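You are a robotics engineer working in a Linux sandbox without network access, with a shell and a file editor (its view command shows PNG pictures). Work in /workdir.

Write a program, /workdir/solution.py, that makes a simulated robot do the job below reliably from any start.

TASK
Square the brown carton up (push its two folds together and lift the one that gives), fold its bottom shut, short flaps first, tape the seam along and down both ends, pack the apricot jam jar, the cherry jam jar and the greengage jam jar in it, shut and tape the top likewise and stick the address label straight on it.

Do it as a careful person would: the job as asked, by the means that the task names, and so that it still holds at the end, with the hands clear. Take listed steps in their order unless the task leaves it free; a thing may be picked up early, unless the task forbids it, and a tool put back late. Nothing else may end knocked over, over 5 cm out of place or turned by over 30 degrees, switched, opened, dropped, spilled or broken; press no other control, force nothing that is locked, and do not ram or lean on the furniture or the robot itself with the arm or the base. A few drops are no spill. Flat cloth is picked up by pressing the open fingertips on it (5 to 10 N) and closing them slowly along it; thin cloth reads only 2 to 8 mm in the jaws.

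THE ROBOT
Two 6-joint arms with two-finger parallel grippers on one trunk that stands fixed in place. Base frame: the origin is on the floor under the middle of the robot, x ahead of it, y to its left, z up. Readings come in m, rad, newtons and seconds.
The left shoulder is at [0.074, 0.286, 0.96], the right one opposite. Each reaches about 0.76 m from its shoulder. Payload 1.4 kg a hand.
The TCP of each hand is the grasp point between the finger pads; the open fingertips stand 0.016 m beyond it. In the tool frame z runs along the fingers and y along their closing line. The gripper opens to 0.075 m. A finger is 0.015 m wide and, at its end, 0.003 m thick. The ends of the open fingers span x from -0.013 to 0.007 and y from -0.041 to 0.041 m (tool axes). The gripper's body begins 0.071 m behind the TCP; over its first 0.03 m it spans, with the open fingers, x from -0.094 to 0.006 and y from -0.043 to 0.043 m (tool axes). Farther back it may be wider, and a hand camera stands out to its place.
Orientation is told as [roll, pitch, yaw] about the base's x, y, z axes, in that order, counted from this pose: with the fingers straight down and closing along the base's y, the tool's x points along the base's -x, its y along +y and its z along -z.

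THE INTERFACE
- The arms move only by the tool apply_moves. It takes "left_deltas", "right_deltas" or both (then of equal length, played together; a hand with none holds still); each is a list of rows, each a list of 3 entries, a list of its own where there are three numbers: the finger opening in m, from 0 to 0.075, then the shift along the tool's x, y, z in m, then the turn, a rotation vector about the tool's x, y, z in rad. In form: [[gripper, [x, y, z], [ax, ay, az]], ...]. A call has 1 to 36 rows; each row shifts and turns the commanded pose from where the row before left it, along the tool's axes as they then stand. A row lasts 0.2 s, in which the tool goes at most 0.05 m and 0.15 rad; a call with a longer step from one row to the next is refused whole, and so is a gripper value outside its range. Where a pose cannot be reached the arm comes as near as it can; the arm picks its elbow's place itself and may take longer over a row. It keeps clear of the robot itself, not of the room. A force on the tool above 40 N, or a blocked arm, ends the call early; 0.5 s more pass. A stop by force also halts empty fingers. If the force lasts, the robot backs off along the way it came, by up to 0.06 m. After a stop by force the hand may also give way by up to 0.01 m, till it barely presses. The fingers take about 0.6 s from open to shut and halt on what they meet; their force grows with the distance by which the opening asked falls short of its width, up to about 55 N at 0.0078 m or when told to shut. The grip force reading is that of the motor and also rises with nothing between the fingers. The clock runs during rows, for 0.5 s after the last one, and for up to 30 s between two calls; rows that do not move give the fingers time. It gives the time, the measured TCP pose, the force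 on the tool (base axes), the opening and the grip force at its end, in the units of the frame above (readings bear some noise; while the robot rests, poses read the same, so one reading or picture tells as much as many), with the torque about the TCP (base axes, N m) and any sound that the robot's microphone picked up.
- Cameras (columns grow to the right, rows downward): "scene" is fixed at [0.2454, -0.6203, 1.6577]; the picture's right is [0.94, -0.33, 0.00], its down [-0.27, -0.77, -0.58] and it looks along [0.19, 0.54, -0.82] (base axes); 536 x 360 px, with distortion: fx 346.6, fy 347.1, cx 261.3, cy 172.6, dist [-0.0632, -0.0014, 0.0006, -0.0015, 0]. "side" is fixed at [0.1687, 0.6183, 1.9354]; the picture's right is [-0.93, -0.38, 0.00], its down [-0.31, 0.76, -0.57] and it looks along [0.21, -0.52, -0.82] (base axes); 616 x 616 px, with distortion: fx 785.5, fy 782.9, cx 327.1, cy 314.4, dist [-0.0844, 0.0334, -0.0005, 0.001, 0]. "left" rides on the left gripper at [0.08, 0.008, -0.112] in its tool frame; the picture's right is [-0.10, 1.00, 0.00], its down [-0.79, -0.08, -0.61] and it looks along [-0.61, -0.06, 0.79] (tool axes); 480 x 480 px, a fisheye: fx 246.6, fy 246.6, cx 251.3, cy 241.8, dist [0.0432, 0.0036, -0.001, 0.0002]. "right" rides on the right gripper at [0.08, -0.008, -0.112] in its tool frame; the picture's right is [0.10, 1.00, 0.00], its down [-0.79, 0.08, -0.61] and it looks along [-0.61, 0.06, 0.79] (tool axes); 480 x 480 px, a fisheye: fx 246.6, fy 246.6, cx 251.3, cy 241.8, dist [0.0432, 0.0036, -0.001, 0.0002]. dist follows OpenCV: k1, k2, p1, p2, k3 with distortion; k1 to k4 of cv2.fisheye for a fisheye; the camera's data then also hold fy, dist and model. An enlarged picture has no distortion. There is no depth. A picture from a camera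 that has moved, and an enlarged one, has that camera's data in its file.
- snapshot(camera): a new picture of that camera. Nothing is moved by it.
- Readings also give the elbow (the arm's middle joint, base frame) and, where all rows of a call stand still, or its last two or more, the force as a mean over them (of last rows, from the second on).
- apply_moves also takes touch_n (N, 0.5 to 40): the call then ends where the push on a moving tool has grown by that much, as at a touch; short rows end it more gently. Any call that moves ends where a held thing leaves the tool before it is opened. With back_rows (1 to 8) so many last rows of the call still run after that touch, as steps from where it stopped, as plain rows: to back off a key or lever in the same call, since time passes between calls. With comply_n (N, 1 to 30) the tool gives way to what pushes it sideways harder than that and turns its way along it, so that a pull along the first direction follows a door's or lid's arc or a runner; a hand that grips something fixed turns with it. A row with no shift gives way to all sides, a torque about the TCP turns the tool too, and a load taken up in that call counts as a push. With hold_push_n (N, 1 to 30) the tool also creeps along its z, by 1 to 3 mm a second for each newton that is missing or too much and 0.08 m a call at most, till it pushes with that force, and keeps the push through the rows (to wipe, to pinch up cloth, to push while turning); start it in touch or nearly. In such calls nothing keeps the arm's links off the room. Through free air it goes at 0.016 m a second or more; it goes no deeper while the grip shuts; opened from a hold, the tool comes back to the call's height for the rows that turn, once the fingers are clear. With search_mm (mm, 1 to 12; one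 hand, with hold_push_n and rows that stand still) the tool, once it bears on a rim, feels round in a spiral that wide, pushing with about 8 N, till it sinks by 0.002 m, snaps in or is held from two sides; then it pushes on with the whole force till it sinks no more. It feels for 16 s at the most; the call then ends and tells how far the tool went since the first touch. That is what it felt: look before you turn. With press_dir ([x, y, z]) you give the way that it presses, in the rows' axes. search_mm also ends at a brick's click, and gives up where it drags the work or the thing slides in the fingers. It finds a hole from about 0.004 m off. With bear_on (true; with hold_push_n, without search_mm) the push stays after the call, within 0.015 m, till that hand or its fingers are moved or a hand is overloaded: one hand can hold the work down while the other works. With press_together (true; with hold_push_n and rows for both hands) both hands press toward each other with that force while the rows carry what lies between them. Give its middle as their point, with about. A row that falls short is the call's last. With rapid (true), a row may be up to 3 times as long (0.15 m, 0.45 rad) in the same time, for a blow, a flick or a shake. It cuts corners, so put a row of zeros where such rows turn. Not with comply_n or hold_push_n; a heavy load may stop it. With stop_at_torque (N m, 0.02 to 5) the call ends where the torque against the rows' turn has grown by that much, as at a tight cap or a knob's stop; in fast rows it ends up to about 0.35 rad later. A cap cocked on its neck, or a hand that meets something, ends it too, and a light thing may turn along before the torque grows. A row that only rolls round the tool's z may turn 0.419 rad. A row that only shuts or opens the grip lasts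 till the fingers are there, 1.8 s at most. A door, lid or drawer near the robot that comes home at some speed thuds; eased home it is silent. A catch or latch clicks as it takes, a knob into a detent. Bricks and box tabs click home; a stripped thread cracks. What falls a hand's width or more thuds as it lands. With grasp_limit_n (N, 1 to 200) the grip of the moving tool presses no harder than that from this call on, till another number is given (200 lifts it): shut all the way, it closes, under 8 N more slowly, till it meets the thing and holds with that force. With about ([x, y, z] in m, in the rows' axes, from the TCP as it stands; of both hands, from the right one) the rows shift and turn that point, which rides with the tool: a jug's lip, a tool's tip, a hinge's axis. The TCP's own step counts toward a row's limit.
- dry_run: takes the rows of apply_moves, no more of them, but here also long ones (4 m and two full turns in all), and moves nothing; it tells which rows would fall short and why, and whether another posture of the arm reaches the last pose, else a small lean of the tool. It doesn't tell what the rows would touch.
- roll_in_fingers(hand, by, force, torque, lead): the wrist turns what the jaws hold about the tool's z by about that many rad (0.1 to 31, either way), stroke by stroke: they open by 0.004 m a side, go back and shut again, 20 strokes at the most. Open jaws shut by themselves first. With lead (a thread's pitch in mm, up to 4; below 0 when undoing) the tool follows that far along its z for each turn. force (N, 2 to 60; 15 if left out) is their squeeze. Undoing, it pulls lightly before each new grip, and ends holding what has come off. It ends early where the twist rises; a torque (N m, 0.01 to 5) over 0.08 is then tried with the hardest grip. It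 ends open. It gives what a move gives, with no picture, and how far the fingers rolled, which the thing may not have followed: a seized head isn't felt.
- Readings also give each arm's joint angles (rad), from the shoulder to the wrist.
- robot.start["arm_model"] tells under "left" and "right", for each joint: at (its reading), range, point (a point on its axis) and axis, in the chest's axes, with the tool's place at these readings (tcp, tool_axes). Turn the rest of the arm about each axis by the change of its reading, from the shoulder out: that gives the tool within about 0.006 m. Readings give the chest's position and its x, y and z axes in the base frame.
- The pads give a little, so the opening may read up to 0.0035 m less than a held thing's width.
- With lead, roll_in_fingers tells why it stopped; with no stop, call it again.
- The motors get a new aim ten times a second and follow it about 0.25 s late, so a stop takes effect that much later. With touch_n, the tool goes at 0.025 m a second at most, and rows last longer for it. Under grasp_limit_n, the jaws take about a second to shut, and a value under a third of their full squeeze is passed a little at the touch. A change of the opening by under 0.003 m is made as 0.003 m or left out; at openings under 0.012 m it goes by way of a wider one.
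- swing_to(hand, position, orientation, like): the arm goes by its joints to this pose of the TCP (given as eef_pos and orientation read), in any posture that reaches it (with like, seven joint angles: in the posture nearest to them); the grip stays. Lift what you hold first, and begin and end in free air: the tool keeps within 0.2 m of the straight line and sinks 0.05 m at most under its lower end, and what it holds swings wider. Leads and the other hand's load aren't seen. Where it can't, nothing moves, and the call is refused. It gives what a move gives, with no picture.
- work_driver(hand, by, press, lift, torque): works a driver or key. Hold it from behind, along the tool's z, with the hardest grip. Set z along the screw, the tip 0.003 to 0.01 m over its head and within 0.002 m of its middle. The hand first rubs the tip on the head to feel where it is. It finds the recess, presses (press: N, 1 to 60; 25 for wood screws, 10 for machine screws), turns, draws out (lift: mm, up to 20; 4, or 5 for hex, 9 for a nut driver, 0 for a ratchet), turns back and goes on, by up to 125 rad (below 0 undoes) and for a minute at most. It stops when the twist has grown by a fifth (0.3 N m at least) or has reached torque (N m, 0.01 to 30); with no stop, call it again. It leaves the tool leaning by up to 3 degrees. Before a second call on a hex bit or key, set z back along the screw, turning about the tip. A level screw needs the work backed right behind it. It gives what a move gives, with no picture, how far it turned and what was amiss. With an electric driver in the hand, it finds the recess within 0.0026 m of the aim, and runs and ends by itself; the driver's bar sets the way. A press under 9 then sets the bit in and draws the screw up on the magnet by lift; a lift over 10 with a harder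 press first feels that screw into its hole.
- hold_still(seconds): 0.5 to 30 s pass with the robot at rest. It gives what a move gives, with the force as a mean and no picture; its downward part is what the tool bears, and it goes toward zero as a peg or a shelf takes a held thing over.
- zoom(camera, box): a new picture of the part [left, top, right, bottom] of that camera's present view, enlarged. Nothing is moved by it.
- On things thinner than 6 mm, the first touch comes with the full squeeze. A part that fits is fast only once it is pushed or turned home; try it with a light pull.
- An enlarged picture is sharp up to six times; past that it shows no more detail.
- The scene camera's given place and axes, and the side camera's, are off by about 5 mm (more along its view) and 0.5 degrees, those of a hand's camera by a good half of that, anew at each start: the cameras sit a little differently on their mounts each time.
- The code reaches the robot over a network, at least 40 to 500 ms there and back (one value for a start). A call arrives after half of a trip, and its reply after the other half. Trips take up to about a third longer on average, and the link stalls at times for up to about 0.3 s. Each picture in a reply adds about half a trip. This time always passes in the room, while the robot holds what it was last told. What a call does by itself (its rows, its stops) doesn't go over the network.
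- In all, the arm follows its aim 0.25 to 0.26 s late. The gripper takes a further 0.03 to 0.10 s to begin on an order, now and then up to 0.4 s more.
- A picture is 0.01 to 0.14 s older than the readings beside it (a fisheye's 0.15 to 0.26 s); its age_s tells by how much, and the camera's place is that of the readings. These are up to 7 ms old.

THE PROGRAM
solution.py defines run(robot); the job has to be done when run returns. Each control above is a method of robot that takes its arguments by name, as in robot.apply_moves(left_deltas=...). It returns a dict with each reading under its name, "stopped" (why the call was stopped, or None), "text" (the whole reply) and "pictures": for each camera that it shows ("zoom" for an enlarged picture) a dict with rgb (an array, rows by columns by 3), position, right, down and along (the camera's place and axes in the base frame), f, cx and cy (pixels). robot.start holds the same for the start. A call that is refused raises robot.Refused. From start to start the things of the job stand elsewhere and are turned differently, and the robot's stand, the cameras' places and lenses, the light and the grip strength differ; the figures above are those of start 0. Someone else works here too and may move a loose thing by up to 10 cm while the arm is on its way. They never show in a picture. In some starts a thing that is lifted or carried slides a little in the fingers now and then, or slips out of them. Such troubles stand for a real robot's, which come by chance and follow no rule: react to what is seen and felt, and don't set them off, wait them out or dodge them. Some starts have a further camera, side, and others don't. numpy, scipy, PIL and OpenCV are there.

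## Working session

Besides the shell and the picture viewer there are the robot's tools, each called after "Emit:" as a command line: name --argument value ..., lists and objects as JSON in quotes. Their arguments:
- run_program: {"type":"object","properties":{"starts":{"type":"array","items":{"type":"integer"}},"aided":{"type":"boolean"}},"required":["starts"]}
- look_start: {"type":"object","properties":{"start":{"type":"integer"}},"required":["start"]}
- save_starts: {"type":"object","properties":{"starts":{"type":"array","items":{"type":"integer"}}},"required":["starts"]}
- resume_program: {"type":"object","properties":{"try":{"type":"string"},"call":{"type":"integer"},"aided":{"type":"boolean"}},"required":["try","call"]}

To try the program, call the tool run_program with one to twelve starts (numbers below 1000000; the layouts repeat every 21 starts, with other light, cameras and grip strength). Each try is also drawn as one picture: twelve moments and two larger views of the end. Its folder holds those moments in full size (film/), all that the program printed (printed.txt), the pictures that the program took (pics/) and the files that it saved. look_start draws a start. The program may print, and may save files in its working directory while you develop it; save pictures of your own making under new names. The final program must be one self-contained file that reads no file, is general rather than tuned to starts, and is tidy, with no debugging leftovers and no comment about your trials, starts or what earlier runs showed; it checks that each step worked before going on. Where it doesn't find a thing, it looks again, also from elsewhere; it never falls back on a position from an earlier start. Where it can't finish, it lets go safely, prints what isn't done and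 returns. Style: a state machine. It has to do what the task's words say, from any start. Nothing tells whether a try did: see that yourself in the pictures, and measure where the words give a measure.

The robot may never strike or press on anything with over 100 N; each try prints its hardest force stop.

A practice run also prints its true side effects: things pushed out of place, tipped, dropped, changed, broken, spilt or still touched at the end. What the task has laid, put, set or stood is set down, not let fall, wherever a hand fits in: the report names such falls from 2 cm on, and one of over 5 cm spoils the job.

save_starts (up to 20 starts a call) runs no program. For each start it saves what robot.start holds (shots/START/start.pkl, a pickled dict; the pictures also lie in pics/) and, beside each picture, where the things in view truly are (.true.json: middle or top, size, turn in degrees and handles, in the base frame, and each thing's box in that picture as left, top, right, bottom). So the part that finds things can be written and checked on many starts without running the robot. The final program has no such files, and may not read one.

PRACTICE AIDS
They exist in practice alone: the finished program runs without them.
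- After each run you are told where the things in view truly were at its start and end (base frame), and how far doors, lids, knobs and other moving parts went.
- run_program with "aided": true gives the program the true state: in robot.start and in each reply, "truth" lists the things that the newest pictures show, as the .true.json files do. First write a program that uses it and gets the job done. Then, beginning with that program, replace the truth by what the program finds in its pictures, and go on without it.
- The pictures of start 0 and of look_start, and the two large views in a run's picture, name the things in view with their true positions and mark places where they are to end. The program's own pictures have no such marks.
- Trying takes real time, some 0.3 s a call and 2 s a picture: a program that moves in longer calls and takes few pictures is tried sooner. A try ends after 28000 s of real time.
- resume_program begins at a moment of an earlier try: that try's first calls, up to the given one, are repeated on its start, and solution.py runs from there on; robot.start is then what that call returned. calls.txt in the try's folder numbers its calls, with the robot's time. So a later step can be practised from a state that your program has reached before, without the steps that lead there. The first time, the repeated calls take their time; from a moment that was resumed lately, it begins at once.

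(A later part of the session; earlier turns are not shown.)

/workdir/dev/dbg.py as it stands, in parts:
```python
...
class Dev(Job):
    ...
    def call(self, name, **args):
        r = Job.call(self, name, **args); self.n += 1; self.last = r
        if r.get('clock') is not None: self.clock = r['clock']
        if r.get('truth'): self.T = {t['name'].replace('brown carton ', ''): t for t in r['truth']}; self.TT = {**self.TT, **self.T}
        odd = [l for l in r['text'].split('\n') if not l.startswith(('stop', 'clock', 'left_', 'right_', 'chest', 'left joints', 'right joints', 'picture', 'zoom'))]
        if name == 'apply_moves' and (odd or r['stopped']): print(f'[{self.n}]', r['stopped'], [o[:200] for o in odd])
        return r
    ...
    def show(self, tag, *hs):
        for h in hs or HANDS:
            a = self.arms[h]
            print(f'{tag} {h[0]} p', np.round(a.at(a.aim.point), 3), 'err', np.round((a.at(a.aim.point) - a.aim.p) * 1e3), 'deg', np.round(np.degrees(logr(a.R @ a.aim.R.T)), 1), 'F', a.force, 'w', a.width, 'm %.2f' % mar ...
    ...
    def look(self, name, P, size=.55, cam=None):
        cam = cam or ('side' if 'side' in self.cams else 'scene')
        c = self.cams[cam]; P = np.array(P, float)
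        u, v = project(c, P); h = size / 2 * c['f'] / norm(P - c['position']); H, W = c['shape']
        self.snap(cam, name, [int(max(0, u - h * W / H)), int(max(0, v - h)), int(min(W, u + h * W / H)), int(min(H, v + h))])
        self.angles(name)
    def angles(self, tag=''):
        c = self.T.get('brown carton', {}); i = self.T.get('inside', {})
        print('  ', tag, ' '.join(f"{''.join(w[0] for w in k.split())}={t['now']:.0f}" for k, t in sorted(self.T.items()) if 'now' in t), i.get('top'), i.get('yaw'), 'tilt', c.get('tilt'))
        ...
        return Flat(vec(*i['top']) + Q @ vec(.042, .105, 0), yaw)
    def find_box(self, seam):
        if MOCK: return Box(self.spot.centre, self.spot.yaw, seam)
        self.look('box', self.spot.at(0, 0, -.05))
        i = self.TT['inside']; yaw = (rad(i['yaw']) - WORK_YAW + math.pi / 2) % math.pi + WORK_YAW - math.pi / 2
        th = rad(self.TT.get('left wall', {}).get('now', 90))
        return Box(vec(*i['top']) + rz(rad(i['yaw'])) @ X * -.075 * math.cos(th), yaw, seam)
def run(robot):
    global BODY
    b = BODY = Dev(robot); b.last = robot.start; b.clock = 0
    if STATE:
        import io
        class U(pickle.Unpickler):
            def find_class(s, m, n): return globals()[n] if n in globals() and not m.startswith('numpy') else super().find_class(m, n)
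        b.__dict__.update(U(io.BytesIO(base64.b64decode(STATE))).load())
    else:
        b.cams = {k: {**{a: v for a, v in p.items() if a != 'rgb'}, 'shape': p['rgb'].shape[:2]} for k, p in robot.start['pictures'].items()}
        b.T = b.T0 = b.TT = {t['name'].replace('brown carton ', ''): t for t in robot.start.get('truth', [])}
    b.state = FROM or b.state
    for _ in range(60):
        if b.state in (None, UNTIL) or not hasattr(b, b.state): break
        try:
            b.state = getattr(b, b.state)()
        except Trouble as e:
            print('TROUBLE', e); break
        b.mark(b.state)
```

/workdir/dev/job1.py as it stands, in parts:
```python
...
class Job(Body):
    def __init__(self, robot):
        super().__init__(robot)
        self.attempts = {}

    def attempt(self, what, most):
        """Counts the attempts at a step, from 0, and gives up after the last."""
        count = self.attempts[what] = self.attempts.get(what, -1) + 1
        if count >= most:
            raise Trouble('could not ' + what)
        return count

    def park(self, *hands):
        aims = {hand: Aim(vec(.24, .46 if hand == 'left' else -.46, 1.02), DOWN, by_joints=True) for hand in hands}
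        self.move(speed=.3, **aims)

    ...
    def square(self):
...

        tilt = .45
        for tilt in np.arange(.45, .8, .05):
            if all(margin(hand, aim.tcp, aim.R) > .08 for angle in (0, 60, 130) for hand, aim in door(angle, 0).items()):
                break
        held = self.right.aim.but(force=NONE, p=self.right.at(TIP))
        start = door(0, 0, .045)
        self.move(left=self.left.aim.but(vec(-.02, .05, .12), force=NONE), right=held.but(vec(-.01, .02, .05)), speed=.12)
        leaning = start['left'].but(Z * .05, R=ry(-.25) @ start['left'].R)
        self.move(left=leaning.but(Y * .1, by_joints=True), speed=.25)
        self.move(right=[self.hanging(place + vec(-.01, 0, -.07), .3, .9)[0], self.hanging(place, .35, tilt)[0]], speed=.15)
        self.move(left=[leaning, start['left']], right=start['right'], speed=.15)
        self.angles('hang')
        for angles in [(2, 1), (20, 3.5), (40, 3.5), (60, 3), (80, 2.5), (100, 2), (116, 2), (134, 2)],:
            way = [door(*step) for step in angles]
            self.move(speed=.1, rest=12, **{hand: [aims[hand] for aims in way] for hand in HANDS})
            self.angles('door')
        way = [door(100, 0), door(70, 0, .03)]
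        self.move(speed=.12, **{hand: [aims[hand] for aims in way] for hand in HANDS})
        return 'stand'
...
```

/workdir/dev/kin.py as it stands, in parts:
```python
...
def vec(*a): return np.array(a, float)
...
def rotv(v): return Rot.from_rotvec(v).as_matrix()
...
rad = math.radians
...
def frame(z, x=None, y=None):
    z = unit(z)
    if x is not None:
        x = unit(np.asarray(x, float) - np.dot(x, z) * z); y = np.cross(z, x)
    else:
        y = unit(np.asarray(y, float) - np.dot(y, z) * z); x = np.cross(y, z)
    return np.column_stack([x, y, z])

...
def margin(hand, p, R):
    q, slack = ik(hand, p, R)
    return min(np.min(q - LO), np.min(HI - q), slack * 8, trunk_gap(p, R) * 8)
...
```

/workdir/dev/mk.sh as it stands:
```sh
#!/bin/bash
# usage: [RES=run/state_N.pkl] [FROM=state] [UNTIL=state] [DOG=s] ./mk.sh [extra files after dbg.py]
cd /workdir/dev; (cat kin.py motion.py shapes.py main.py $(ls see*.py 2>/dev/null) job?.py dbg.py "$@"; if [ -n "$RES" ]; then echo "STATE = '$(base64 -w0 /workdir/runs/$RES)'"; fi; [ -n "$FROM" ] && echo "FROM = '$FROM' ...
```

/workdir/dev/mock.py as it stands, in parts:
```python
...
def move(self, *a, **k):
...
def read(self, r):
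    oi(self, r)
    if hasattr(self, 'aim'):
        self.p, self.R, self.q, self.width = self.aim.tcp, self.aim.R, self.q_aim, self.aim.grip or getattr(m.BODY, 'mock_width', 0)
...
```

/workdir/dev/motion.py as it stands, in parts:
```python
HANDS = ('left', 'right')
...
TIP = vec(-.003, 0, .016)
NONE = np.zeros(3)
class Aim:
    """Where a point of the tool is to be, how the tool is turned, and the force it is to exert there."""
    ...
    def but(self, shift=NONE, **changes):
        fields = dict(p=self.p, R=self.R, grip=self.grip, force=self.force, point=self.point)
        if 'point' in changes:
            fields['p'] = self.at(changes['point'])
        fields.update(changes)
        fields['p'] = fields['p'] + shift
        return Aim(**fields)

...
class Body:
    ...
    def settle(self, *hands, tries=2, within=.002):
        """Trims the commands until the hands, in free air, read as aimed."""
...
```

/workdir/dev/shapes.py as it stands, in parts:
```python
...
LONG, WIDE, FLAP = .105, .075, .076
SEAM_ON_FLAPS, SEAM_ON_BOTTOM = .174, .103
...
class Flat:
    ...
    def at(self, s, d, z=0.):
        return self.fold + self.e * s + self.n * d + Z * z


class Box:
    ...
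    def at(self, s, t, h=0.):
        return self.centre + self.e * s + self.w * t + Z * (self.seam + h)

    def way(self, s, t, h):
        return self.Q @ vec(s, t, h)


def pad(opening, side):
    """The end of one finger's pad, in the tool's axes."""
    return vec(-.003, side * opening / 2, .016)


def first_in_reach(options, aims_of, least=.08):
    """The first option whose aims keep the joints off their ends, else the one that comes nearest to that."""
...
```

```bash
cd /workdir/dev; cat e_short.py e_long.py e_gun.py col.py; cat /workdir/runs/067_start11/printed.txt | tail -30; ls /workdir/runs/067_start11
```

```text
def run(robot):
    b = begin(robot)
    c, e, w, th = box_truth(b); print(c, e, th)
    g = .04
    def F(phi, f, gap=.003, rho=.058):
        out = {}
        for h, o in ('left', -e), ('right', e):
            a = rad(phi); u, m = -o*math.sin(a) + Z*math.cos(a), o*math.cos(a) + Z*math.sin(a)
            R = frame(-Z - (.15 + .4*min(phi, 90)/90)*o + .45*w, x=-w); s = np.sign(R[:, 1] @ o)
            out[h] = Aim(c + o*.105 + Z*.168 + u*rho + m*(gap + .003), R, g, -m*f, vec(-.003, s*g/2, .016))
        return out
    b.move(**{h: [a.but(Z*.04 - X*.02, by_joints=True), a] for h, a in F(0, 0, .015).items()}); b.settle('left', 'right')
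    for phi, f in (2, .5), (6, 1.5), (9, 2), (12, 2.5), (16, 3), (22, 3), (30, 3), (45, 3), (70, 3), (90, 3), (110, 3):
        b.move(**F(phi, f), speed=.06); b.show(f'{phi}'); b.angles()
        if phi in (6, 30): b.look(f'a{phi}', c + Z*.14, .5)
        if not MOCK and b.T['left wall']['now'] < 55: break
    b.look('a3', c + Z*.14, .5); b.mark()
    b.move(**F(0, 0, .01), speed=.06); b.look('a4', c + Z*.14, .5); b.mark()
def run(robot):
    b = begin(robot)
    c, e, w, th = box_truth(b); print(c, e, th)
    g = .035
    def F(phi, f, gap=.003, rho=.058):
        out = {}
        for h, o, side in ('left', w, -e), ('right', -w, e):
            a = rad(phi); u, m = -o*math.sin(a) + Z*math.cos(a), o*math.cos(a) + Z*math.sin(a)
            k = min(phi, 90)/90
            R = frame(-Z - 1.25*side - o*((-.2 + .2*k) if h == 'left' else .1), x=side - Z); s = np.sign(R[:, 1] @ o)
            out[h] = Aim(c + o*.075 + Z*.172 + side*(.012 + .02*k) + u*rho + m*(gap + .003), R, g, -m*f, vec(.003, s*g/2, .014))
        return out
    b.move(**{h: a.but(Z*.02) for h, a in dict(left=b.left.aim, right=b.right.aim).items()})
    b.move(**{h: [a.but(Z*.04, by_joints=True), a] for h, a in F(0, 0, .015).items()}); b.settle('left', 'right')
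    for phi, f in (6, 2), (16, 5), (30, 6), (45, 7), (70, 7), (90, 9):
        b.move(**F(phi, f), speed=.06); b.show(f'{phi}'); b.angles()
        if phi in (6, 45): b.look(f'a{phi}', c + Z*.14, .5)
    b.call('hold_still', seconds=10); b.look('a3', c + Z*.14, .5); b.mark()
    b.move(**F(35, 0, .015), speed=.06); b.look('a4', c + Z*.14, .5); b.mark()
def run(robot):
    b = begin(robot)
    C = vec(.67, -.344, .769); u, v = -Y, -X
    Rg = np.column_stack([u, v, -Z])
    grip = C + u*-.055 + v*.017 - Z*.004
    Rp = ry(-.32) @ Rg
    b.move(right=[Aim(grip + vec(-.06, 0, .12), ry(-.45) @ Rg, .06, by_joints=True), Aim(grip - Rp[:, 2]*.05, Rp, .06)], left=Aim(vec(.40, .16, .9), DOWN, .06, point=TIP, by_joints=True))
    b.settle('right'); b.snap('right', 'a0')
    b.move(right=Aim(grip, Rp, .06), speed=.06); b.show('at', 'right')
    b.move(right=Aim(grip, Rp, 0), rest=5); b.show('shut', 'right'); b.look('a1', C, .45); print(b.T.get('red tape gun')); b.mark()
    b.right.load = (4., vec(.09, -.02, 0))
    b.move(right=Aim(grip + vec(-.05, 0, .10), Rp, 0), speed=.08); r = b.call('hold_still', seconds=1); b.show('up', 'right'); print(r['right_ft_torque'])
    b.look('a2', C + Z*.1, .45); print(b.T.get('red tape gun')); b.mark()
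    ROLL = vec(.1965, .0333, -.004)
    az = .45; m = rz(az) @ Y
    def G(p, lean, f=NONE): return Aim(p, rz(az) @ rx(-rad(lean)) @ np.column_stack([-Z, Y, X]), 0, f, ROLL)
    p0 = vec(.55, -.12, .765)
    b.move(right=G(p0 + Z*.10, 20).but(by_joints=True), speed=.12); r = b.call('hold_still', seconds=1); b.show('upright', 'right'); print(r['right_ft_torque'])
    b.look('a3', p0 + Z*.15, .5); print(b.T.get('red tape gun')); b.look('a4', p0 + Z*.15, .5, 'scene'); b.mark()
"""Offline clearance model: hands as spheres, things as boxes."""
def hand_spheres(hand, p, R, g, gun=False):
    out = []
    for z in np.linspace(.014, -.066, 9):
        k = (.016 - z) / .082; th = .003 + .021 * k
        lo = np.interp(-z, [-.016, .045, .065], [-.012, -.045, -.09])
        for x in np.linspace(lo + th/2 if lo + th < .005 else -.004, .005 - min(th/2, .009), 4):
            for s in (-1, 1): out.append(('finger', vec(x, s * (g/2 + th/2), z), th/2 + .0005))
    for x in np.linspace(-.08, -.008, 4):
        for y in (-.029, 0, .029): out.append(('body', vec(x, y, -.086), .016))
    for z in (-.115, -.14, -.167): out.append(('motor', vec(-.044, 0, z), .032))
    for x in (0, .02, .04, .06): out.append(('stick', vec(x, 0, -.115), .006))
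    out.append(('camera', vec(.08, 0, -.112), .014))
    if gun:
        for u in np.linspace(-.09, .02, 6): out.append(('handle', vec(u, 0, -.004), .016))
        for a in np.arange(8) * .785: out.append(('roll', vec(.0905 + .034*math.cos(a), -.0257 + .034*math.sin(a), -.004), .026))
        out.append(('blade', vec(.18, .012, -.004), .008))
    out = [(n, p + R @ c, r) for n, c, r in out]
    sh, el, j4, w = fk(hand, ik(hand, p, R)[0])[2]
    for n, a, b, r in ('wrist', j4, w, .036), ('fore', el, j4, .033), ('upper', sh, el, .038):
        for t in np.linspace(0, 1, 3 if n == 'wrist' else 8): out.append((n, a + (b - a) * t, r))
    return [o[0] for o in out], np.array([o[1] for o in out]), np.array([o[2] for o in out])
def box_dist(P, c, Q, half):
    q = np.abs((P - c) @ Q) - half
== mark pry call 0 t=0
down l p [0.56  0.047 0.741] err [-6.  2.  1.] deg [-0.3  1.7 -0.6] F [-6.3  3.2  7.2] w 0.0 m 0.99
down r p [ 0.321 -0.108  0.744] err [-5. -7. -2.] deg [-1.4  1.1  0.2] F [-3.1 -0.4  8.5] w 0.0598 m 0.40
hover l p [0.559 0.046 0.74 ] err [4. 1. 0.] deg [ 0.1 -0.8  0.8] F [ 2.4 -1.   2.9] w 0.0 m 0.98
hover r p [ 0.283 -0.109  0.736] err [-4. -5. -3.] deg [-0.8  0.5  0.2] F [ 0.  -0.4  1.3] w 0.06 m 0.15
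in r p [ 0.311 -0.105  0.735] err [-5. -4. -4.] deg [-0.8  0.8  0.1] F [-2.1 -0.9  1.9] w 0.0601 m 0.30
    bbf=0 btf=0 bw=178 fbf=0 ftf=-0 ltf=0 lw=2 rbf=-0 rtf=0 rw=2 [0.375, 0.061, 0.818] -85.0 tilt 0
   in flap: s 0.265 depth 0.003 off -0.016 tool [-0.04 -0.63 -0.78]
in r p [ 0.312 -0.105  0.747] err [-7. -6. -6.] deg [-0.9  1.7  0.4] F [-0.9  0.3 -2.1] w 0.0602 m 0.32
    bbf=0 btf=0 bw=178 fbf=0 ftf=0 ltf=0 lw=2 rbf=-0 rtf=0 rw=2 [0.379, 0.061, 0.826] -84.0 tilt 3
   in flap: s 0.263 depth 0.002 off -0.016 tool [-0.04 -0.69 -0.72]
in r p [ 0.328 -0.094  0.811] err [2. 3. 2.] deg [ 0.7 -0.5  0.1] F [ 0.7  0.6 -0.7] w 0.0601 m 0.37
    bbf=-1 btf=0 bw=178 fbf=0 ftf=0 ltf=0 lw=2 rbf=0 rtf=0 rw=2 [0.404, 0.064, 0.864] -84.0 tilt 17
   in flap: s 0.255 depth 0.010 off -0.011 tool [-0.07 -0.97 -0.23]
in r p [ 0.355 -0.081  0.804] err [3. 4. 2.] deg [ 1.2 -0.5  0.2] F [-2.4 -1.5  0.5] w 0.0601 m 0.41
    bbf=-4 btf=0 bw=178 fbf=0 ftf=1 ltf=-1 lw=2 rbf=0 rtf=0 rw=2 [0.405, 0.063, 0.865] -84.0 tilt 18
   in flap: s 0.243 depth 0.040 off -0.013 tool [-0.07 -0.98 -0.18]
   in flap: s 0.240 depth 0.043 off -0.006 tool [-0.06 -0.99 -0.12]
shut l p [0.556 0.045 0.741] err [1. 0. 1.] deg [-0.6  0.3  1.8] F [3.9 1.9 4.9] w 0.0 m 0.98
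shut r p [ 0.361 -0.079  0.813] err [7. 5. 9.] deg [ 1.7 -1.8 -0.3] F [ 0.9 -0.6  2.1] w 0.0026 m 0.17
== mark square call 13 t=22.3
   hang bbf=0 btf=-1 bw=145 fbf=0 lbf=0 ltf=2 lw=35 rbf=-2 rtf=1 rw=35 [0.383, 0.129, 0.967] -68.0 tilt 64
   door bbf=-2 btf=-1 bw=45 fbf=0 ftf=-0 lbf=0 ltf=1 lw=135 rbf=-2 rw=135 [0.454, -0.079, 0.963] -68.0 tilt 61
== mark stand call 20 t=50.8
down r p [0.444 0.02  0.983] err [4. 3. 3.] deg [ 0.6 -1.  -0.1] F [-1.7 -2.2 -0.5] w 0.0026 m 0.15
   tilt 0.26 bbf=0 btf=-1 bw=95 fbf=0 lbf=0 ltf=1 lw=85 rbf=-1 rtf=1 rw=85 [0.417, -0.029, 0.921] -29.0 tilt 73
   eased bbf=2 btf=-1 bw=96 fbf=0 lbf=0 ltf=1 lw=84 rbf=-1 rtf=1 rw=84 [0.43, -0.006, 0.915] -29.0 tilt 82
   stands lbf=0 lw=84 [0.443, 0.019, 0.906] -29.0 tilt 90
== mark fold_short call 28 t=69.5
wall 143 s
calls.txt
film
film.png
p013_shut.pkl
p013_shut.png
p028_stands.pkl
p028_stands.png
pics
printed.txt
solution.py
state_0.pkl
state_13.pkl
state_20.pkl
state_28.pkl
```

View /workdir/start0/pics/000_side.png

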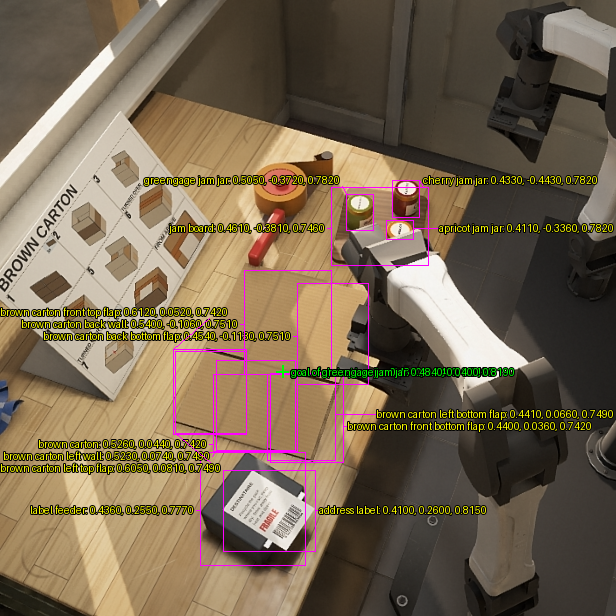

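View /workdir/runs/067_start11/p028_stands.png

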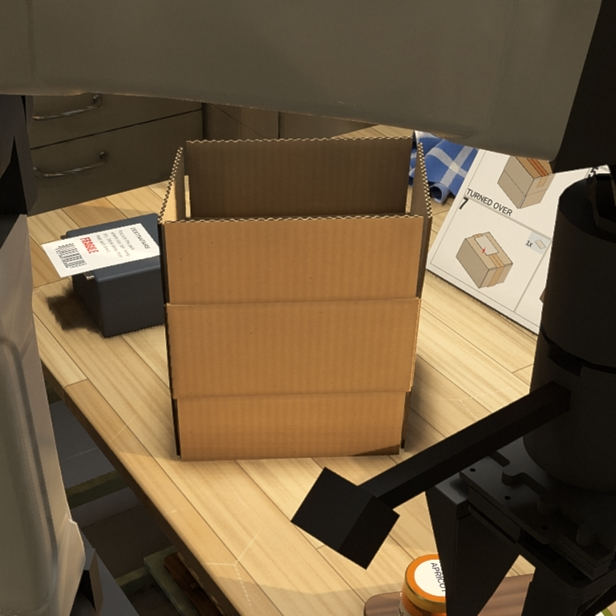

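```bash
cd /workdir/runs; for r in 052* 053* 054*; do echo == $r; awk '/^def run\(robot\)/{c++} c>=1' $r/solution.py | grep -v "^STATE" | cut -c1-260 | tail -40; done 2>/dev/null | head -150
```

```text
== 052_start0
    top = c + Z*.174
    p0 = top + e*(.105 + .012) - Z*.055
    hold = b.left.aim
    angles = lambda t='': print('   ', b.T['brown carton']['centre'], b.T['back bottom flap']['now'], b.T['front bottom flap']['now'])
    def go(tag, p, lean, f, **k):
        b.move(right=G(p, lean, f), left=hold and hold.but(force=hold.force - f*vec(1, 1, 0)), speed=.05, **k); b.show(tag, 'right'); angles()
    go('near', p0 - Z*.02 + e*.004, -10, m*1)
    go('up', p0 + Z*.01, -10, m*6)
    for z in .024, .036, .048: go('up', p0 + Z*z, -10, m*6)
    go('up', p0 + Z*.062, -5, m*3)
    edge = top + e*.105
    go('top', edge + Z*.012 + m*.02, 0, m*1 - Z*4)
    go('top', edge + Z*.012 + m*.08, 0, -Z*6); b.look('a0', p0, .4, 'scene'); b.mark()
    b.move(left=hold.but(Z*.04 + m*.05, force=NONE), speed=.06); b.move(left=b.left.aim.but(m*.1)); hold = None; angles()
    go('top', edge + Z*.012 + m*.12, 0, -Z*6); b.look('a1', top, .5); b.mark()
    go('lift', edge + Z*.04 + m*.12, 0, NONE); b.look('a2', top, .4, 'scene')
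    go('back', edge + Z*.04 + m*.13, -20, NONE); b.look('a3', top, .4, 'scene')
    go('back', edge + Z*.04 + m*.14, -40, NONE); b.look('a4', top, .4, 'scene')
    go('back', edge + Z*.07 + m*.14, -55, NONE); b.look('a5', top, .4, 'scene')


_run = run
def run(robot):
    import os, signal, threading, traceback
    def bark(*a):
        print('WATCHDOG', flush=True); traceback.print_stack(); raise SystemExit(1)
    try:
        signal.signal(signal.SIGALRM, bark); signal.alarm(250)
    except Exception as e:
        print('no alarm', e)
    t = threading.Timer(250 + 30, lambda: os._exit(3)); t.daemon = True; t.start()
    t0 = time.time()
    import sys, types
    if __name__ not in sys.modules or not hasattr(sys.modules[__name__], "Arm"):
        m = sys.modules.get(Arm.__module__) or sys.modules.setdefault(Arm.__module__, types.ModuleType(Arm.__module__))
        m.__dict__.update({k: v for k, v in globals().items() if isinstance(v, type) and v.__module__ == Arm.__module__})
    try:
        _run(robot)
    finally:
        t.cancel(); print('wall %.0f s' % (time.time() - t0))
== 053_start0
def run(robot):
    b = begin(robot)
    c, e, w, th = box_truth(b); print(c, e, th)
    az = math.atan2(e[0], -e[1]); m = -e
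    def G(p, lean, f=NONE): return Aim(p + w*.008, rz(az) @ rx(-rad(lean)) @ np.column_stack([-Z, Y, X]), 0, f, ROLL)
    top = c + Z*.174
    angles = lambda t='': print('   ', b.T['brown carton']['centre'], b.T['brown carton']['yaw'], b.T['back bottom flap']['now'], b.T['front bottom flap']['now'])
    def go(tag, p, lean, f, **k):
        b.move(right=G(p, lean, f), speed=.05, **k); b.show(tag, 'right'); angles()
    b.move(left=Aim(vec(.25, .6, 1.0), rz(.9) @ DOWN, .05, by_joints=True))
    edge = top + m*.105
    go('top', edge + Z*.012 - m*.05, 10, -Z*6)
    go('top', edge + Z*.012 - m*.01, 30, -Z*5); b.look('a0', top, .5); b.mark()
    go('top', edge + Z*.012 + m*.01, 40, -Z*1)
    go('wall', edge - Z*.005 + m*.01, 45, NONE); b.look('a1', top, .5)
    go('wall', edge - Z*.03 - m*.005, 45, NONE); b.look('a2', top, .5)
    go('wall', edge - Z*.055 - m*.02, 45, NONE); b.look('a3', top, .5); b.mark()
    go('cut', edge - Z*.055 - m*.03, 25, NONE); b.look('a4', top, .5)
    go('off', edge + Z*.05 + m*.01, 10, NONE); b.look('a5', top, .5)


_run = run
def run(robot):
    import os, signal, threading, traceback
    def bark(*a):
        print('WATCHDOG', flush=True); traceback.print_stack(); raise SystemExit(1)
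    try:
        signal.signal(signal.SIGALRM, bark); signal.alarm(250)
    except Exception as e:
        print('no alarm', e)
    t = threading.Timer(250 + 30, lambda: os._exit(3)); t.daemon = True; t.start()
    t0 = time.time()
    import sys, types
    if __name__ not in sys.modules or not hasattr(sys.modules[__name__], "Arm"):
        m = sys.modules.get(Arm.__module__) or sys.modules.setdefault(Arm.__module__, types.ModuleType(Arm.__module__))
        m.__dict__.update({k: v for k, v in globals().items() if isinstance(v, type) and v.__module__ == Arm.__module__})
    try:
        _run(robot)
    finally:
        t.cancel(); print('wall %.0f s' % (time.time() - t0))
== 054_start0
def run(robot):
    b = begin(robot)
    c, e, w, th = box_truth(b); print(c, e, th)
    az = math.atan2(e[0], -e[1]); m = -e
    def G(p, lean, f=NONE): return Aim(p + w*.008, rz(az) @ rx(-rad(lean)) @ np.column_stack([-Z, Y, X]), 0, f, ROLL)
    top = c + Z*.174
    angles = lambda t='': print('   ', b.T['brown carton']['centre'], b.T['brown carton']['yaw'], b.T['back bottom flap']['now'], b.T['front bottom flap']['now'])
    def go(tag, p, lean, f, **k):
        b.move(right=G(p, lean, f), speed=.1, **k); b.show(tag, 'right'); angles()
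    edge = top + m*.105
    go('cut', edge - Z*.055 + m*.012, 40, NONE)
    go('cut', edge - Z*.055 + m*.012, 36, NONE)
    go('cut', edge - Z*.055 + m*.012, 32, NONE)
    go('cut', edge - Z*.055 + m*.012, 28, NONE)
    go('cut', edge - Z*.055 + m*.012, 24, NONE)
    go('off', edge + Z*.05 + m*.03, 10, NONE)
    go('off', edge + Z*.05 - m*.25, 0, NONE); b.look('a0', edge, .3); b.mark()
    print(json.dumps(b.T['brown carton']), list(b.T))


_run = run
def run(robot):
    import os, signal, threading, traceback
    def bark(*a):
        print('WATCHDOG', flush=True); traceback.print_stack(); raise SystemExit(1)
    try:
        signal.signal(signal.SIGALRM, bark); signal.alarm(250)
    except Exception as e:
        print('no alarm', e)
    t = threading.Timer(250 + 30, lambda: os._exit(3)); t.daemon = True; t.start()
    t0 = time.time()
    import sys, types
    if __name__ not in sys.modules or not hasattr(sys.modules[__name__], "Arm"):
        m = sys.modules.get(Arm.__module__) or sys.modules.setdefault(Arm.__module__, types.ModuleType(Arm.__module__))
        m.__dict__.update({k: v for k, v in globals().items() if isinstance(v, type) and v.__module__ == Arm.__module__})
    try:
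        _run(robot)
    finally:
        t.cancel(); print('wall %.0f s' % (time.time() - t0))
```

```bash
cd /workdir/dev; python3 - <<'E'
s=open('shapes.py').read()
s=s.replace('''        return self.Q @ vec(s, t, h)
''','''        return self.Q @ vec(s, t, h)

    def flap(self, s, t, angle):
        """The flap on the side (s, t), folded in by that many degrees: its hinge, the way up it, and its outward normal."""
        side, a = self.way(s, t, 0), rad(angle)
        hinge = self.at(s * (LONG - .002), t * (WIDE - .002), -.008 if s else -.004)
        return hinge, Z * math.cos(a) - side * math.sin(a), side * math.cos(a) + Z * math.sin(a)
''')
open('shapes.py','w').write(s)
s=open('job1.py').read()
s=s.replace("        self.attempts = {}\n","        self.attempts = {}\n        self.end, self.seam = 'bottom', SEAM_ON_FLAPS\n")
open('job1.py','w').write(s)
s=open('dbg.py').read()
s=s.replace("def find_box(self, seam):\n","def find_box(self):\n        seam = self.seam\n")
open('dbg.py','w').write(s)
E
cat > job2.py <<'E'

    def fold_short(self):
        """Each hand pushes one short flap in; the right one's open fingers end up holding both."""
        self.attempt('fold the short flaps of the ' + self.end, 3)
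        box = self.box = self.find_box()

        def near(angle, force, gap=.004):
            hinge, up, out = box.flap(-1, 0, angle)
            R = frame(-Z + box.e * np.interp(angle, [0, 40, 90], [lean, lean + .1, .95]), x=box.w)
            return Aim(hinge + box.w * .025 + up * .055 + out * gap, R, .035, -out * force, pad(.035, -1))

        def far(angle, force, gap=.004):
            hinge, up, out = box.flap(1, 0, angle)
            R = frame(-Z + box.w * np.interp(angle, [0, 90], [tilt, tilt - .2]), x=-box.w)
            return Aim(hinge - box.w * .02 + up * .065 + out * gap, R, .075, -out * force, pad(.075, -1) + X * .005)

        for lean in np.arange(.2, .8, .05):
            if min(margin('left', aim.tcp, aim.R) for aim in (near(0, 0).but(Z * .03), near(40, 0))) > .08:
                break
        for tilt in np.arange(.5, 1.1, .05):
            if min(margin('right', aim.tcp, aim.R) for aim in (far(0, 0).but(Z * .025), far(90, 0))) > .08:
                break
        print('lean', lean, 'tilt', tilt)
        left, right = near(0, 0, .014), far(0, 0, .014)
        self.move(left=[left.but(box.way(-.02, 0, .06), R=rotv(-box.w * .15) @ left.R, by_joints=True), left],
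                  right=[right.but(box.way(0, -.02, .05), R=rotv(box.e * .15) @ right.R, by_joints=True), right], speed=.25)
        self.settle(*HANDS)
        self.show('ready')
        steps = (0, 0, .5), (6, 6, 2), (14, 12, 3), (30, 25, 3), (60, 42, 3), (88, 60, 3), (98, 78, 3), (98, 98, 3)
        for a, b, force in steps:
            self.move(left=near(a, force), right=far(b, force), speed=.08)
            self.show(f'{a}'); self.angles()
        self.look('short', box.at(0, 0, 0), .4)
        hold = self.right.aim.but(force=-Z * 6)
        away = self.left.aim.but(force=NONE)
        self.move(left=[away.but(box.way(-.015, 0, .015)), away.but(box.way(-.08, 0, .06))], right=hold, speed=.1)
        self.show('held'); self.look('held', box.at(0, 0, 0), .4)
        return 'fold_long'

    def fold_long(self):
        """Pinches each long flap by its corner and turns it in, so that it takes a set."""
        box = self.box

        def pinch(side, angle, lean, grip=0, back=0., weight=0.):
            hinge, up, out = box.flap(0, side, angle)
            R = frame(box.e * math.sin(lean) - up * math.cos(lean), x=-up)
            return Aim(hinge - box.e * .075 + up * .042 + out * .002 - R[:, 2] * back, R, grip, -Z * weight, TIP)

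        for side in 1, -1:
            lean = first_in_reach(np.arange(1.3, .85, -.05),
                                  lambda k: [('left', pinch(side, a, k, back=b)) for a, b in ((0, .05), (0, 0), (72, 0), (40, .05))])
            print('lean', lean)
            self.move(left=pinch(side, 0, lean, .03, .055), speed=.15)
            self.settle('left')
            self.move(left=pinch(side, 0, lean, .03), speed=.08)
            self.show('at', 'left')
            self.move(left=pinch(side, 0, lean), rest=3)
            self.show('shut', 'left'); self.angles()
            for angle in 5, 20, 45, 72:
                self.move(left=pinch(side, angle, lean, weight=4), speed=.08)
                self.show(f'{angle}', 'left'); self.angles()
            self.look('long', box.at(0, 0, 0), .4)
            if side == 1:
                up = self.right.aim.but(force=NONE)
                self.move(right=[up.but(box.way(0, -.01, .03)), up.but(box.way(0, -.04, .12), R=rotv(box.e * .25) @ up.R)], speed=.12)
                self.park('right')
            else:
                self.call('hold_still', seconds=4)
            self.move(left=[pinch(side, 56, lean, weight=2), pinch(side, 42, lean)], speed=.1)
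            self.move(left=pinch(side, 42, lean, .016), rest=2)
            self.move(left=pinch(side, 42, lean, .016, .055), speed=.1)
            self.look('let', box.at(0, 0, 0), .4)
        return 'fetch_gun'
E
cat > /tmp/p.py <<'E'
s=open('/workdir/dev/dbg.py').read()
s=s.replace("    b.state = FROM or b.state\n","    b.state = FROM or b.state\n")
E
UNTIL=fetch_gun ./mk.sh; timeout 300 python3 mock.py 0 11 7 10 2>&1 | tail -60
```

```text
ok
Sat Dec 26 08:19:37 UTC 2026
--- start 0
spot [ 0.451 -0.02   0.74 ]
lean 0.2 tilt 0.5
!!! NEAR fold_short:520 ('GUARD',)  0mm
!!! NEAR fold_short:520 ('arms',) Lfinger-Rfinger(+7) 0mm
!!! NEAR fold_short:520 ('left', '~long-1') body 5mm
!!! NEAR fold_short:520 ('arms',) Lfinger-Rfinger(+7) -12mm
!!! NEAR fold_short:520 ('arms',) Lfinger-Rfinger(+7) -20mm
!!! NEAR fold_short:525 ('arms',) Lfinger-Rfinger(+7) -16mm
!!! NEAR fold_short:525 ('left', '~long-1') body 7mm
lean 1.3
lean 1.25
wall 1 s
sim time 133
--- start 11
spot [ 0.45   -0.0065  0.74  ]
lean 0.2 tilt 0.55
!!! NEAR fold_short:520 ('GUARD',)  3mm
!!! NEAR fold_short:520 ('arms',) Lfinger-Rfinger(+7) 0mm
!!! NEAR fold_short:520 ('left', '~long-1') body 5mm
!!! NEAR fold_short:520 ('arms',) Lfinger-Rfinger(+7) -11mm
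!!! NEAR fold_short:520 ('arms',) Lfinger-Rfinger(+7) -19mm
!!! NEAR fold_short:525 ('arms',) Lfinger-Rfinger(+7) -15mm
!!! NEAR fold_short:525 ('left', '~long-1') body 7mm
lean 1.3
lean 1.25
wall 1 s
sim time 133
--- start 7
spot [0.45  0.011 0.74 ]
lean 0.2 tilt 0.6000000000000001
!!! NEAR fold_short:520 ('GUARD',)  7mm
!!! NEAR fold_short:520 ('arms',) Lfinger-Rfinger(+7) -0mm
!!! NEAR fold_short:520 ('left', '~long-1') body 5mm
!!! NEAR fold_short:520 ('arms',) Lfinger-Rfinger(+7) -10mm
!!! NEAR fold_short:520 ('arms',) Lfinger-Rfinger(+7) -18mm
!!! NEAR fold_short:525 ('arms',) Lfinger-Rfinger(+7) -13mm
!!! NEAR fold_short:525 ('left', '~long-1') body 7mm
lean 1.3
lean 1.2
wall 1 s
sim time 133
--- start 10
spot [0.491 0.06  0.74 ]
lean 0.2 tilt 0.9000000000000004
!!! NEAR fold_short:520 ('arms',) Lfinger-Rfinger(+7) 1mm
!!! NEAR fold_short:520 ('left', '~long-1') body 5mm
!!! NEAR fold_short:520 ('arms',) Lfinger-Rfinger(+7) -7mm
!!! NEAR fold_short:520 ('right', '~long-1') body 7mm
!!! NEAR fold_short:520 ('arms',) Lfinger-Rfinger(+7) -12mm
!!! NEAR fold_short:520 ('right', '~long-1') body -15mm
!!! NEAR fold_short:525 ('arms',) Lfinger-Rfinger(+7) -7mm
!!! NEAR fold_short:525 ('left', '~long-1') body 7mm
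!!! NEAR fold_short:525 ('right', '~long-1') body -15mm
lean 1.25
lean 1.25
wall 1 s
sim time 133
```

```bash
cd /workdir/dev; python3 - <<'E'
s=open('job2.py').read()
s=s.replace('''R = frame(-Z + box.e * np.interp(angle, [0, 40, 90], [lean, lean + .1, .95]), x=box.w)
            return Aim(hinge + box.w * .025 + up * .055 + out * gap, R, .035, -out * force, pad(.035, -1))''','''R = frame(rotv(-box.w * np.interp(angle, [0, 35, 90], [lean, lean + .15, 1.1])) @ -Z, x=box.w)
            return Aim(hinge + box.w * .03 + up * .052 + out * gap, R, .032, -out * force, pad(.032, -1))''')
s=s.replace('''R = frame(-Z + box.w * np.interp(angle, [0, 90], [tilt, tilt - .2]), x=-box.w)
            return Aim(hinge - box.w * .02 + up * .065 + out * gap, R, .075, -out * force, pad(.075, -1) + X * .005)

        for lean in np.arange(.2, .8, .05):
            if min(margin('left', aim.tcp, aim.R) for aim in (near(0, 0).but(Z * .03), near(40, 0))) > .08:
                break
        for tilt in np.arange(.5, 1.1, .05):
            if min(margin('right', aim.tcp, aim.R) for aim in (far(0, 0).but(Z * .025), far(90, 0))) > .08:
                break
        print('lean', lean, 'tilt', tilt)
''','''return leaning('right', Aim(hinge - box.w * .012 + up * .065 + out * gap, frame(-Z, x=-box.w), .075, -out * force,
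                                        pad(.075, -1) + X * .005), box.e, .3)

        lean = .2
''')
s=s.replace('''        self.move(left=[left.but(box.way(-.02, 0, .06), R=rotv(-box.w * .15) @ left.R, by_joints=True), left],
                  right=[right.but(box.way(0, -.02, .05), R=rotv(box.e * .15) @ right.R, by_joints=True), right], speed=.25)''','''        self.move(left=[leaning('left', left.but(box.way(-.01, 0, .06)), -box.w).but(by_joints=True), left],
                  right=[leaning('right', right.but(box.way(0, -.01, .05)), box.e).but(by_joints=True), right], speed=.25)''')
s=s.replace("steps = (0, 0, .5), (6, 6, 2), (14, 12, 3), (30, 25, 3), (60, 42, 3), (88, 60, 3), (98, 78, 3), (98, 98, 3)","steps = (0, 0, .5), (6, 6, 2), (14, 12, 3), (32, 24, 3), (62, 38, 3), (90, 54, 3), (98, 78, 3), (98, 98, 3)")
s=s.replace('''            for angle in 5, 20, 45, 72:
                self.move(left=pinch(side, angle, lean, weight=4), speed=.08)
                self.show(f'{angle}', 'left'); self.angles()
            self.look('long', box.at(0, 0, 0), .4)
            if side == 1:
                up = self.right.aim.but(force=NONE)
                self.move(right=[up.but(box.way(0, -.01, .03)), up.but(box.way(0, -.04, .12), R=rotv(box.e * .25) @ up.R)], speed=.12)
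                self.park('right')
            else:
                self.call('hold_still', seconds=4)
''','''            for angle in 5, 20, 45:
                self.move(left=pinch(side, angle, lean, weight=4), speed=.08)
                self.show(f'{angle}', 'left'); self.angles()
            self.look('long', box.at(0, 0, 0), .4)
            if side == 1:
                up = self.right.aim.but(force=NONE)
                self.move(right=[leaning('right', up.but(box.way(0, -.005, h)), box.e) for h in (.04, .11)], speed=.12)
                self.park('right')
            self.move(left=pinch(side, 76, lean, weight=4), speed=.08, rest=15)
            self.show('76', 'left'); self.angles()
''')
s=s.replace("((0, .05), (0, 0), (72, 0), (40, .05))","((0, .05), (0, 0), (76, 0), (40, .05))")
open('job2.py','w').write(s)
s=open('shapes.py').read()
s+='''

def leaning(hand, aim, axis, least=0.):
    """The aim with the tool turned about that axis, by the least angle that brings it well into reach."""
    aims = [aim.but(R=rotv(axis * angle) @ aim.R) for angle in np.arange(least, 1.2, .025)]
    return first_in_reach(aims, lambda option: [(hand, option)])
'''
open('shapes.py','w').write(s)
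s=open('job1.py').read()
s=s.replace("leaning = start","aside = start").replace("left=leaning.but","left=aside.but").replace("[leaning, start","[aside, start")
open('job1.py','w').write(s)
E
UNTIL=fetch_gun ./mk.sh; timeout 300 python3 mock.py 0 11 7 10 2>&1 | tail -60
```

```text
ok
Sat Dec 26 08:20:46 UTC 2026
--- start 0
spot [ 0.451 -0.02   0.74 ]
!!! NEAR fold_short:520 ('arms',) Lfinger-Rfinger(+7) 3mm
!!! NEAR fold_short:520 ('arms',) Lfinger-Rfinger(+7) -5mm
!!! NEAR fold_short:525 ('arms',) Lfinger-Rfinger(+7) -1mm
lean 1.3
lean 1.15
wall 2 s
sim time 137
--- start 11
spot [ 0.45   -0.0065  0.74  ]
!!! NEAR fold_short:520 ('arms',) Lfinger-Rfinger(+7) 3mm
!!! NEAR fold_short:520 ('arms',) Lfinger-Rfinger(+7) -5mm
!!! NEAR fold_short:525 ('arms',) Lfinger-Rfinger(+7) -1mm
lean 1.25
lean 1.15
wall 2 s
sim time 137
--- start 7
spot [0.45  0.011 0.74 ]
!!! NEAR fold_short:520 ('arms',) Lfinger-Rfinger(+7) 3mm
!!! NEAR fold_short:520 ('arms',) Lfinger-Rfinger(+7) -5mm
!!! NEAR fold_short:525 ('arms',) Lfinger-Rfinger(+7) -1mm
lean 1.25
lean 1.0999999999999999
wall 2 s
sim time 137
--- start 10
spot [0.491 0.06  0.74 ]
!!! NEAR fold_short:520 ('arms',) Lfinger-Rfinger(+7) 7mm
!!! NEAR fold_short:520 ('arms',) Lfinger-Rfinger(+7) 2mm
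!!! NEAR fold_short:525 ('arms',) Lfinger-Rfinger(+7) 6mm
lean 1.2
lean 1.2
wall 2 s
sim time 137
```

```bash
cd /workdir/dev; RES=067_start11/state_28.pkl UNTIL=fetch_gun DOG=500 ./mk.sh
```

```text
ok
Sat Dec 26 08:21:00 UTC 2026
```

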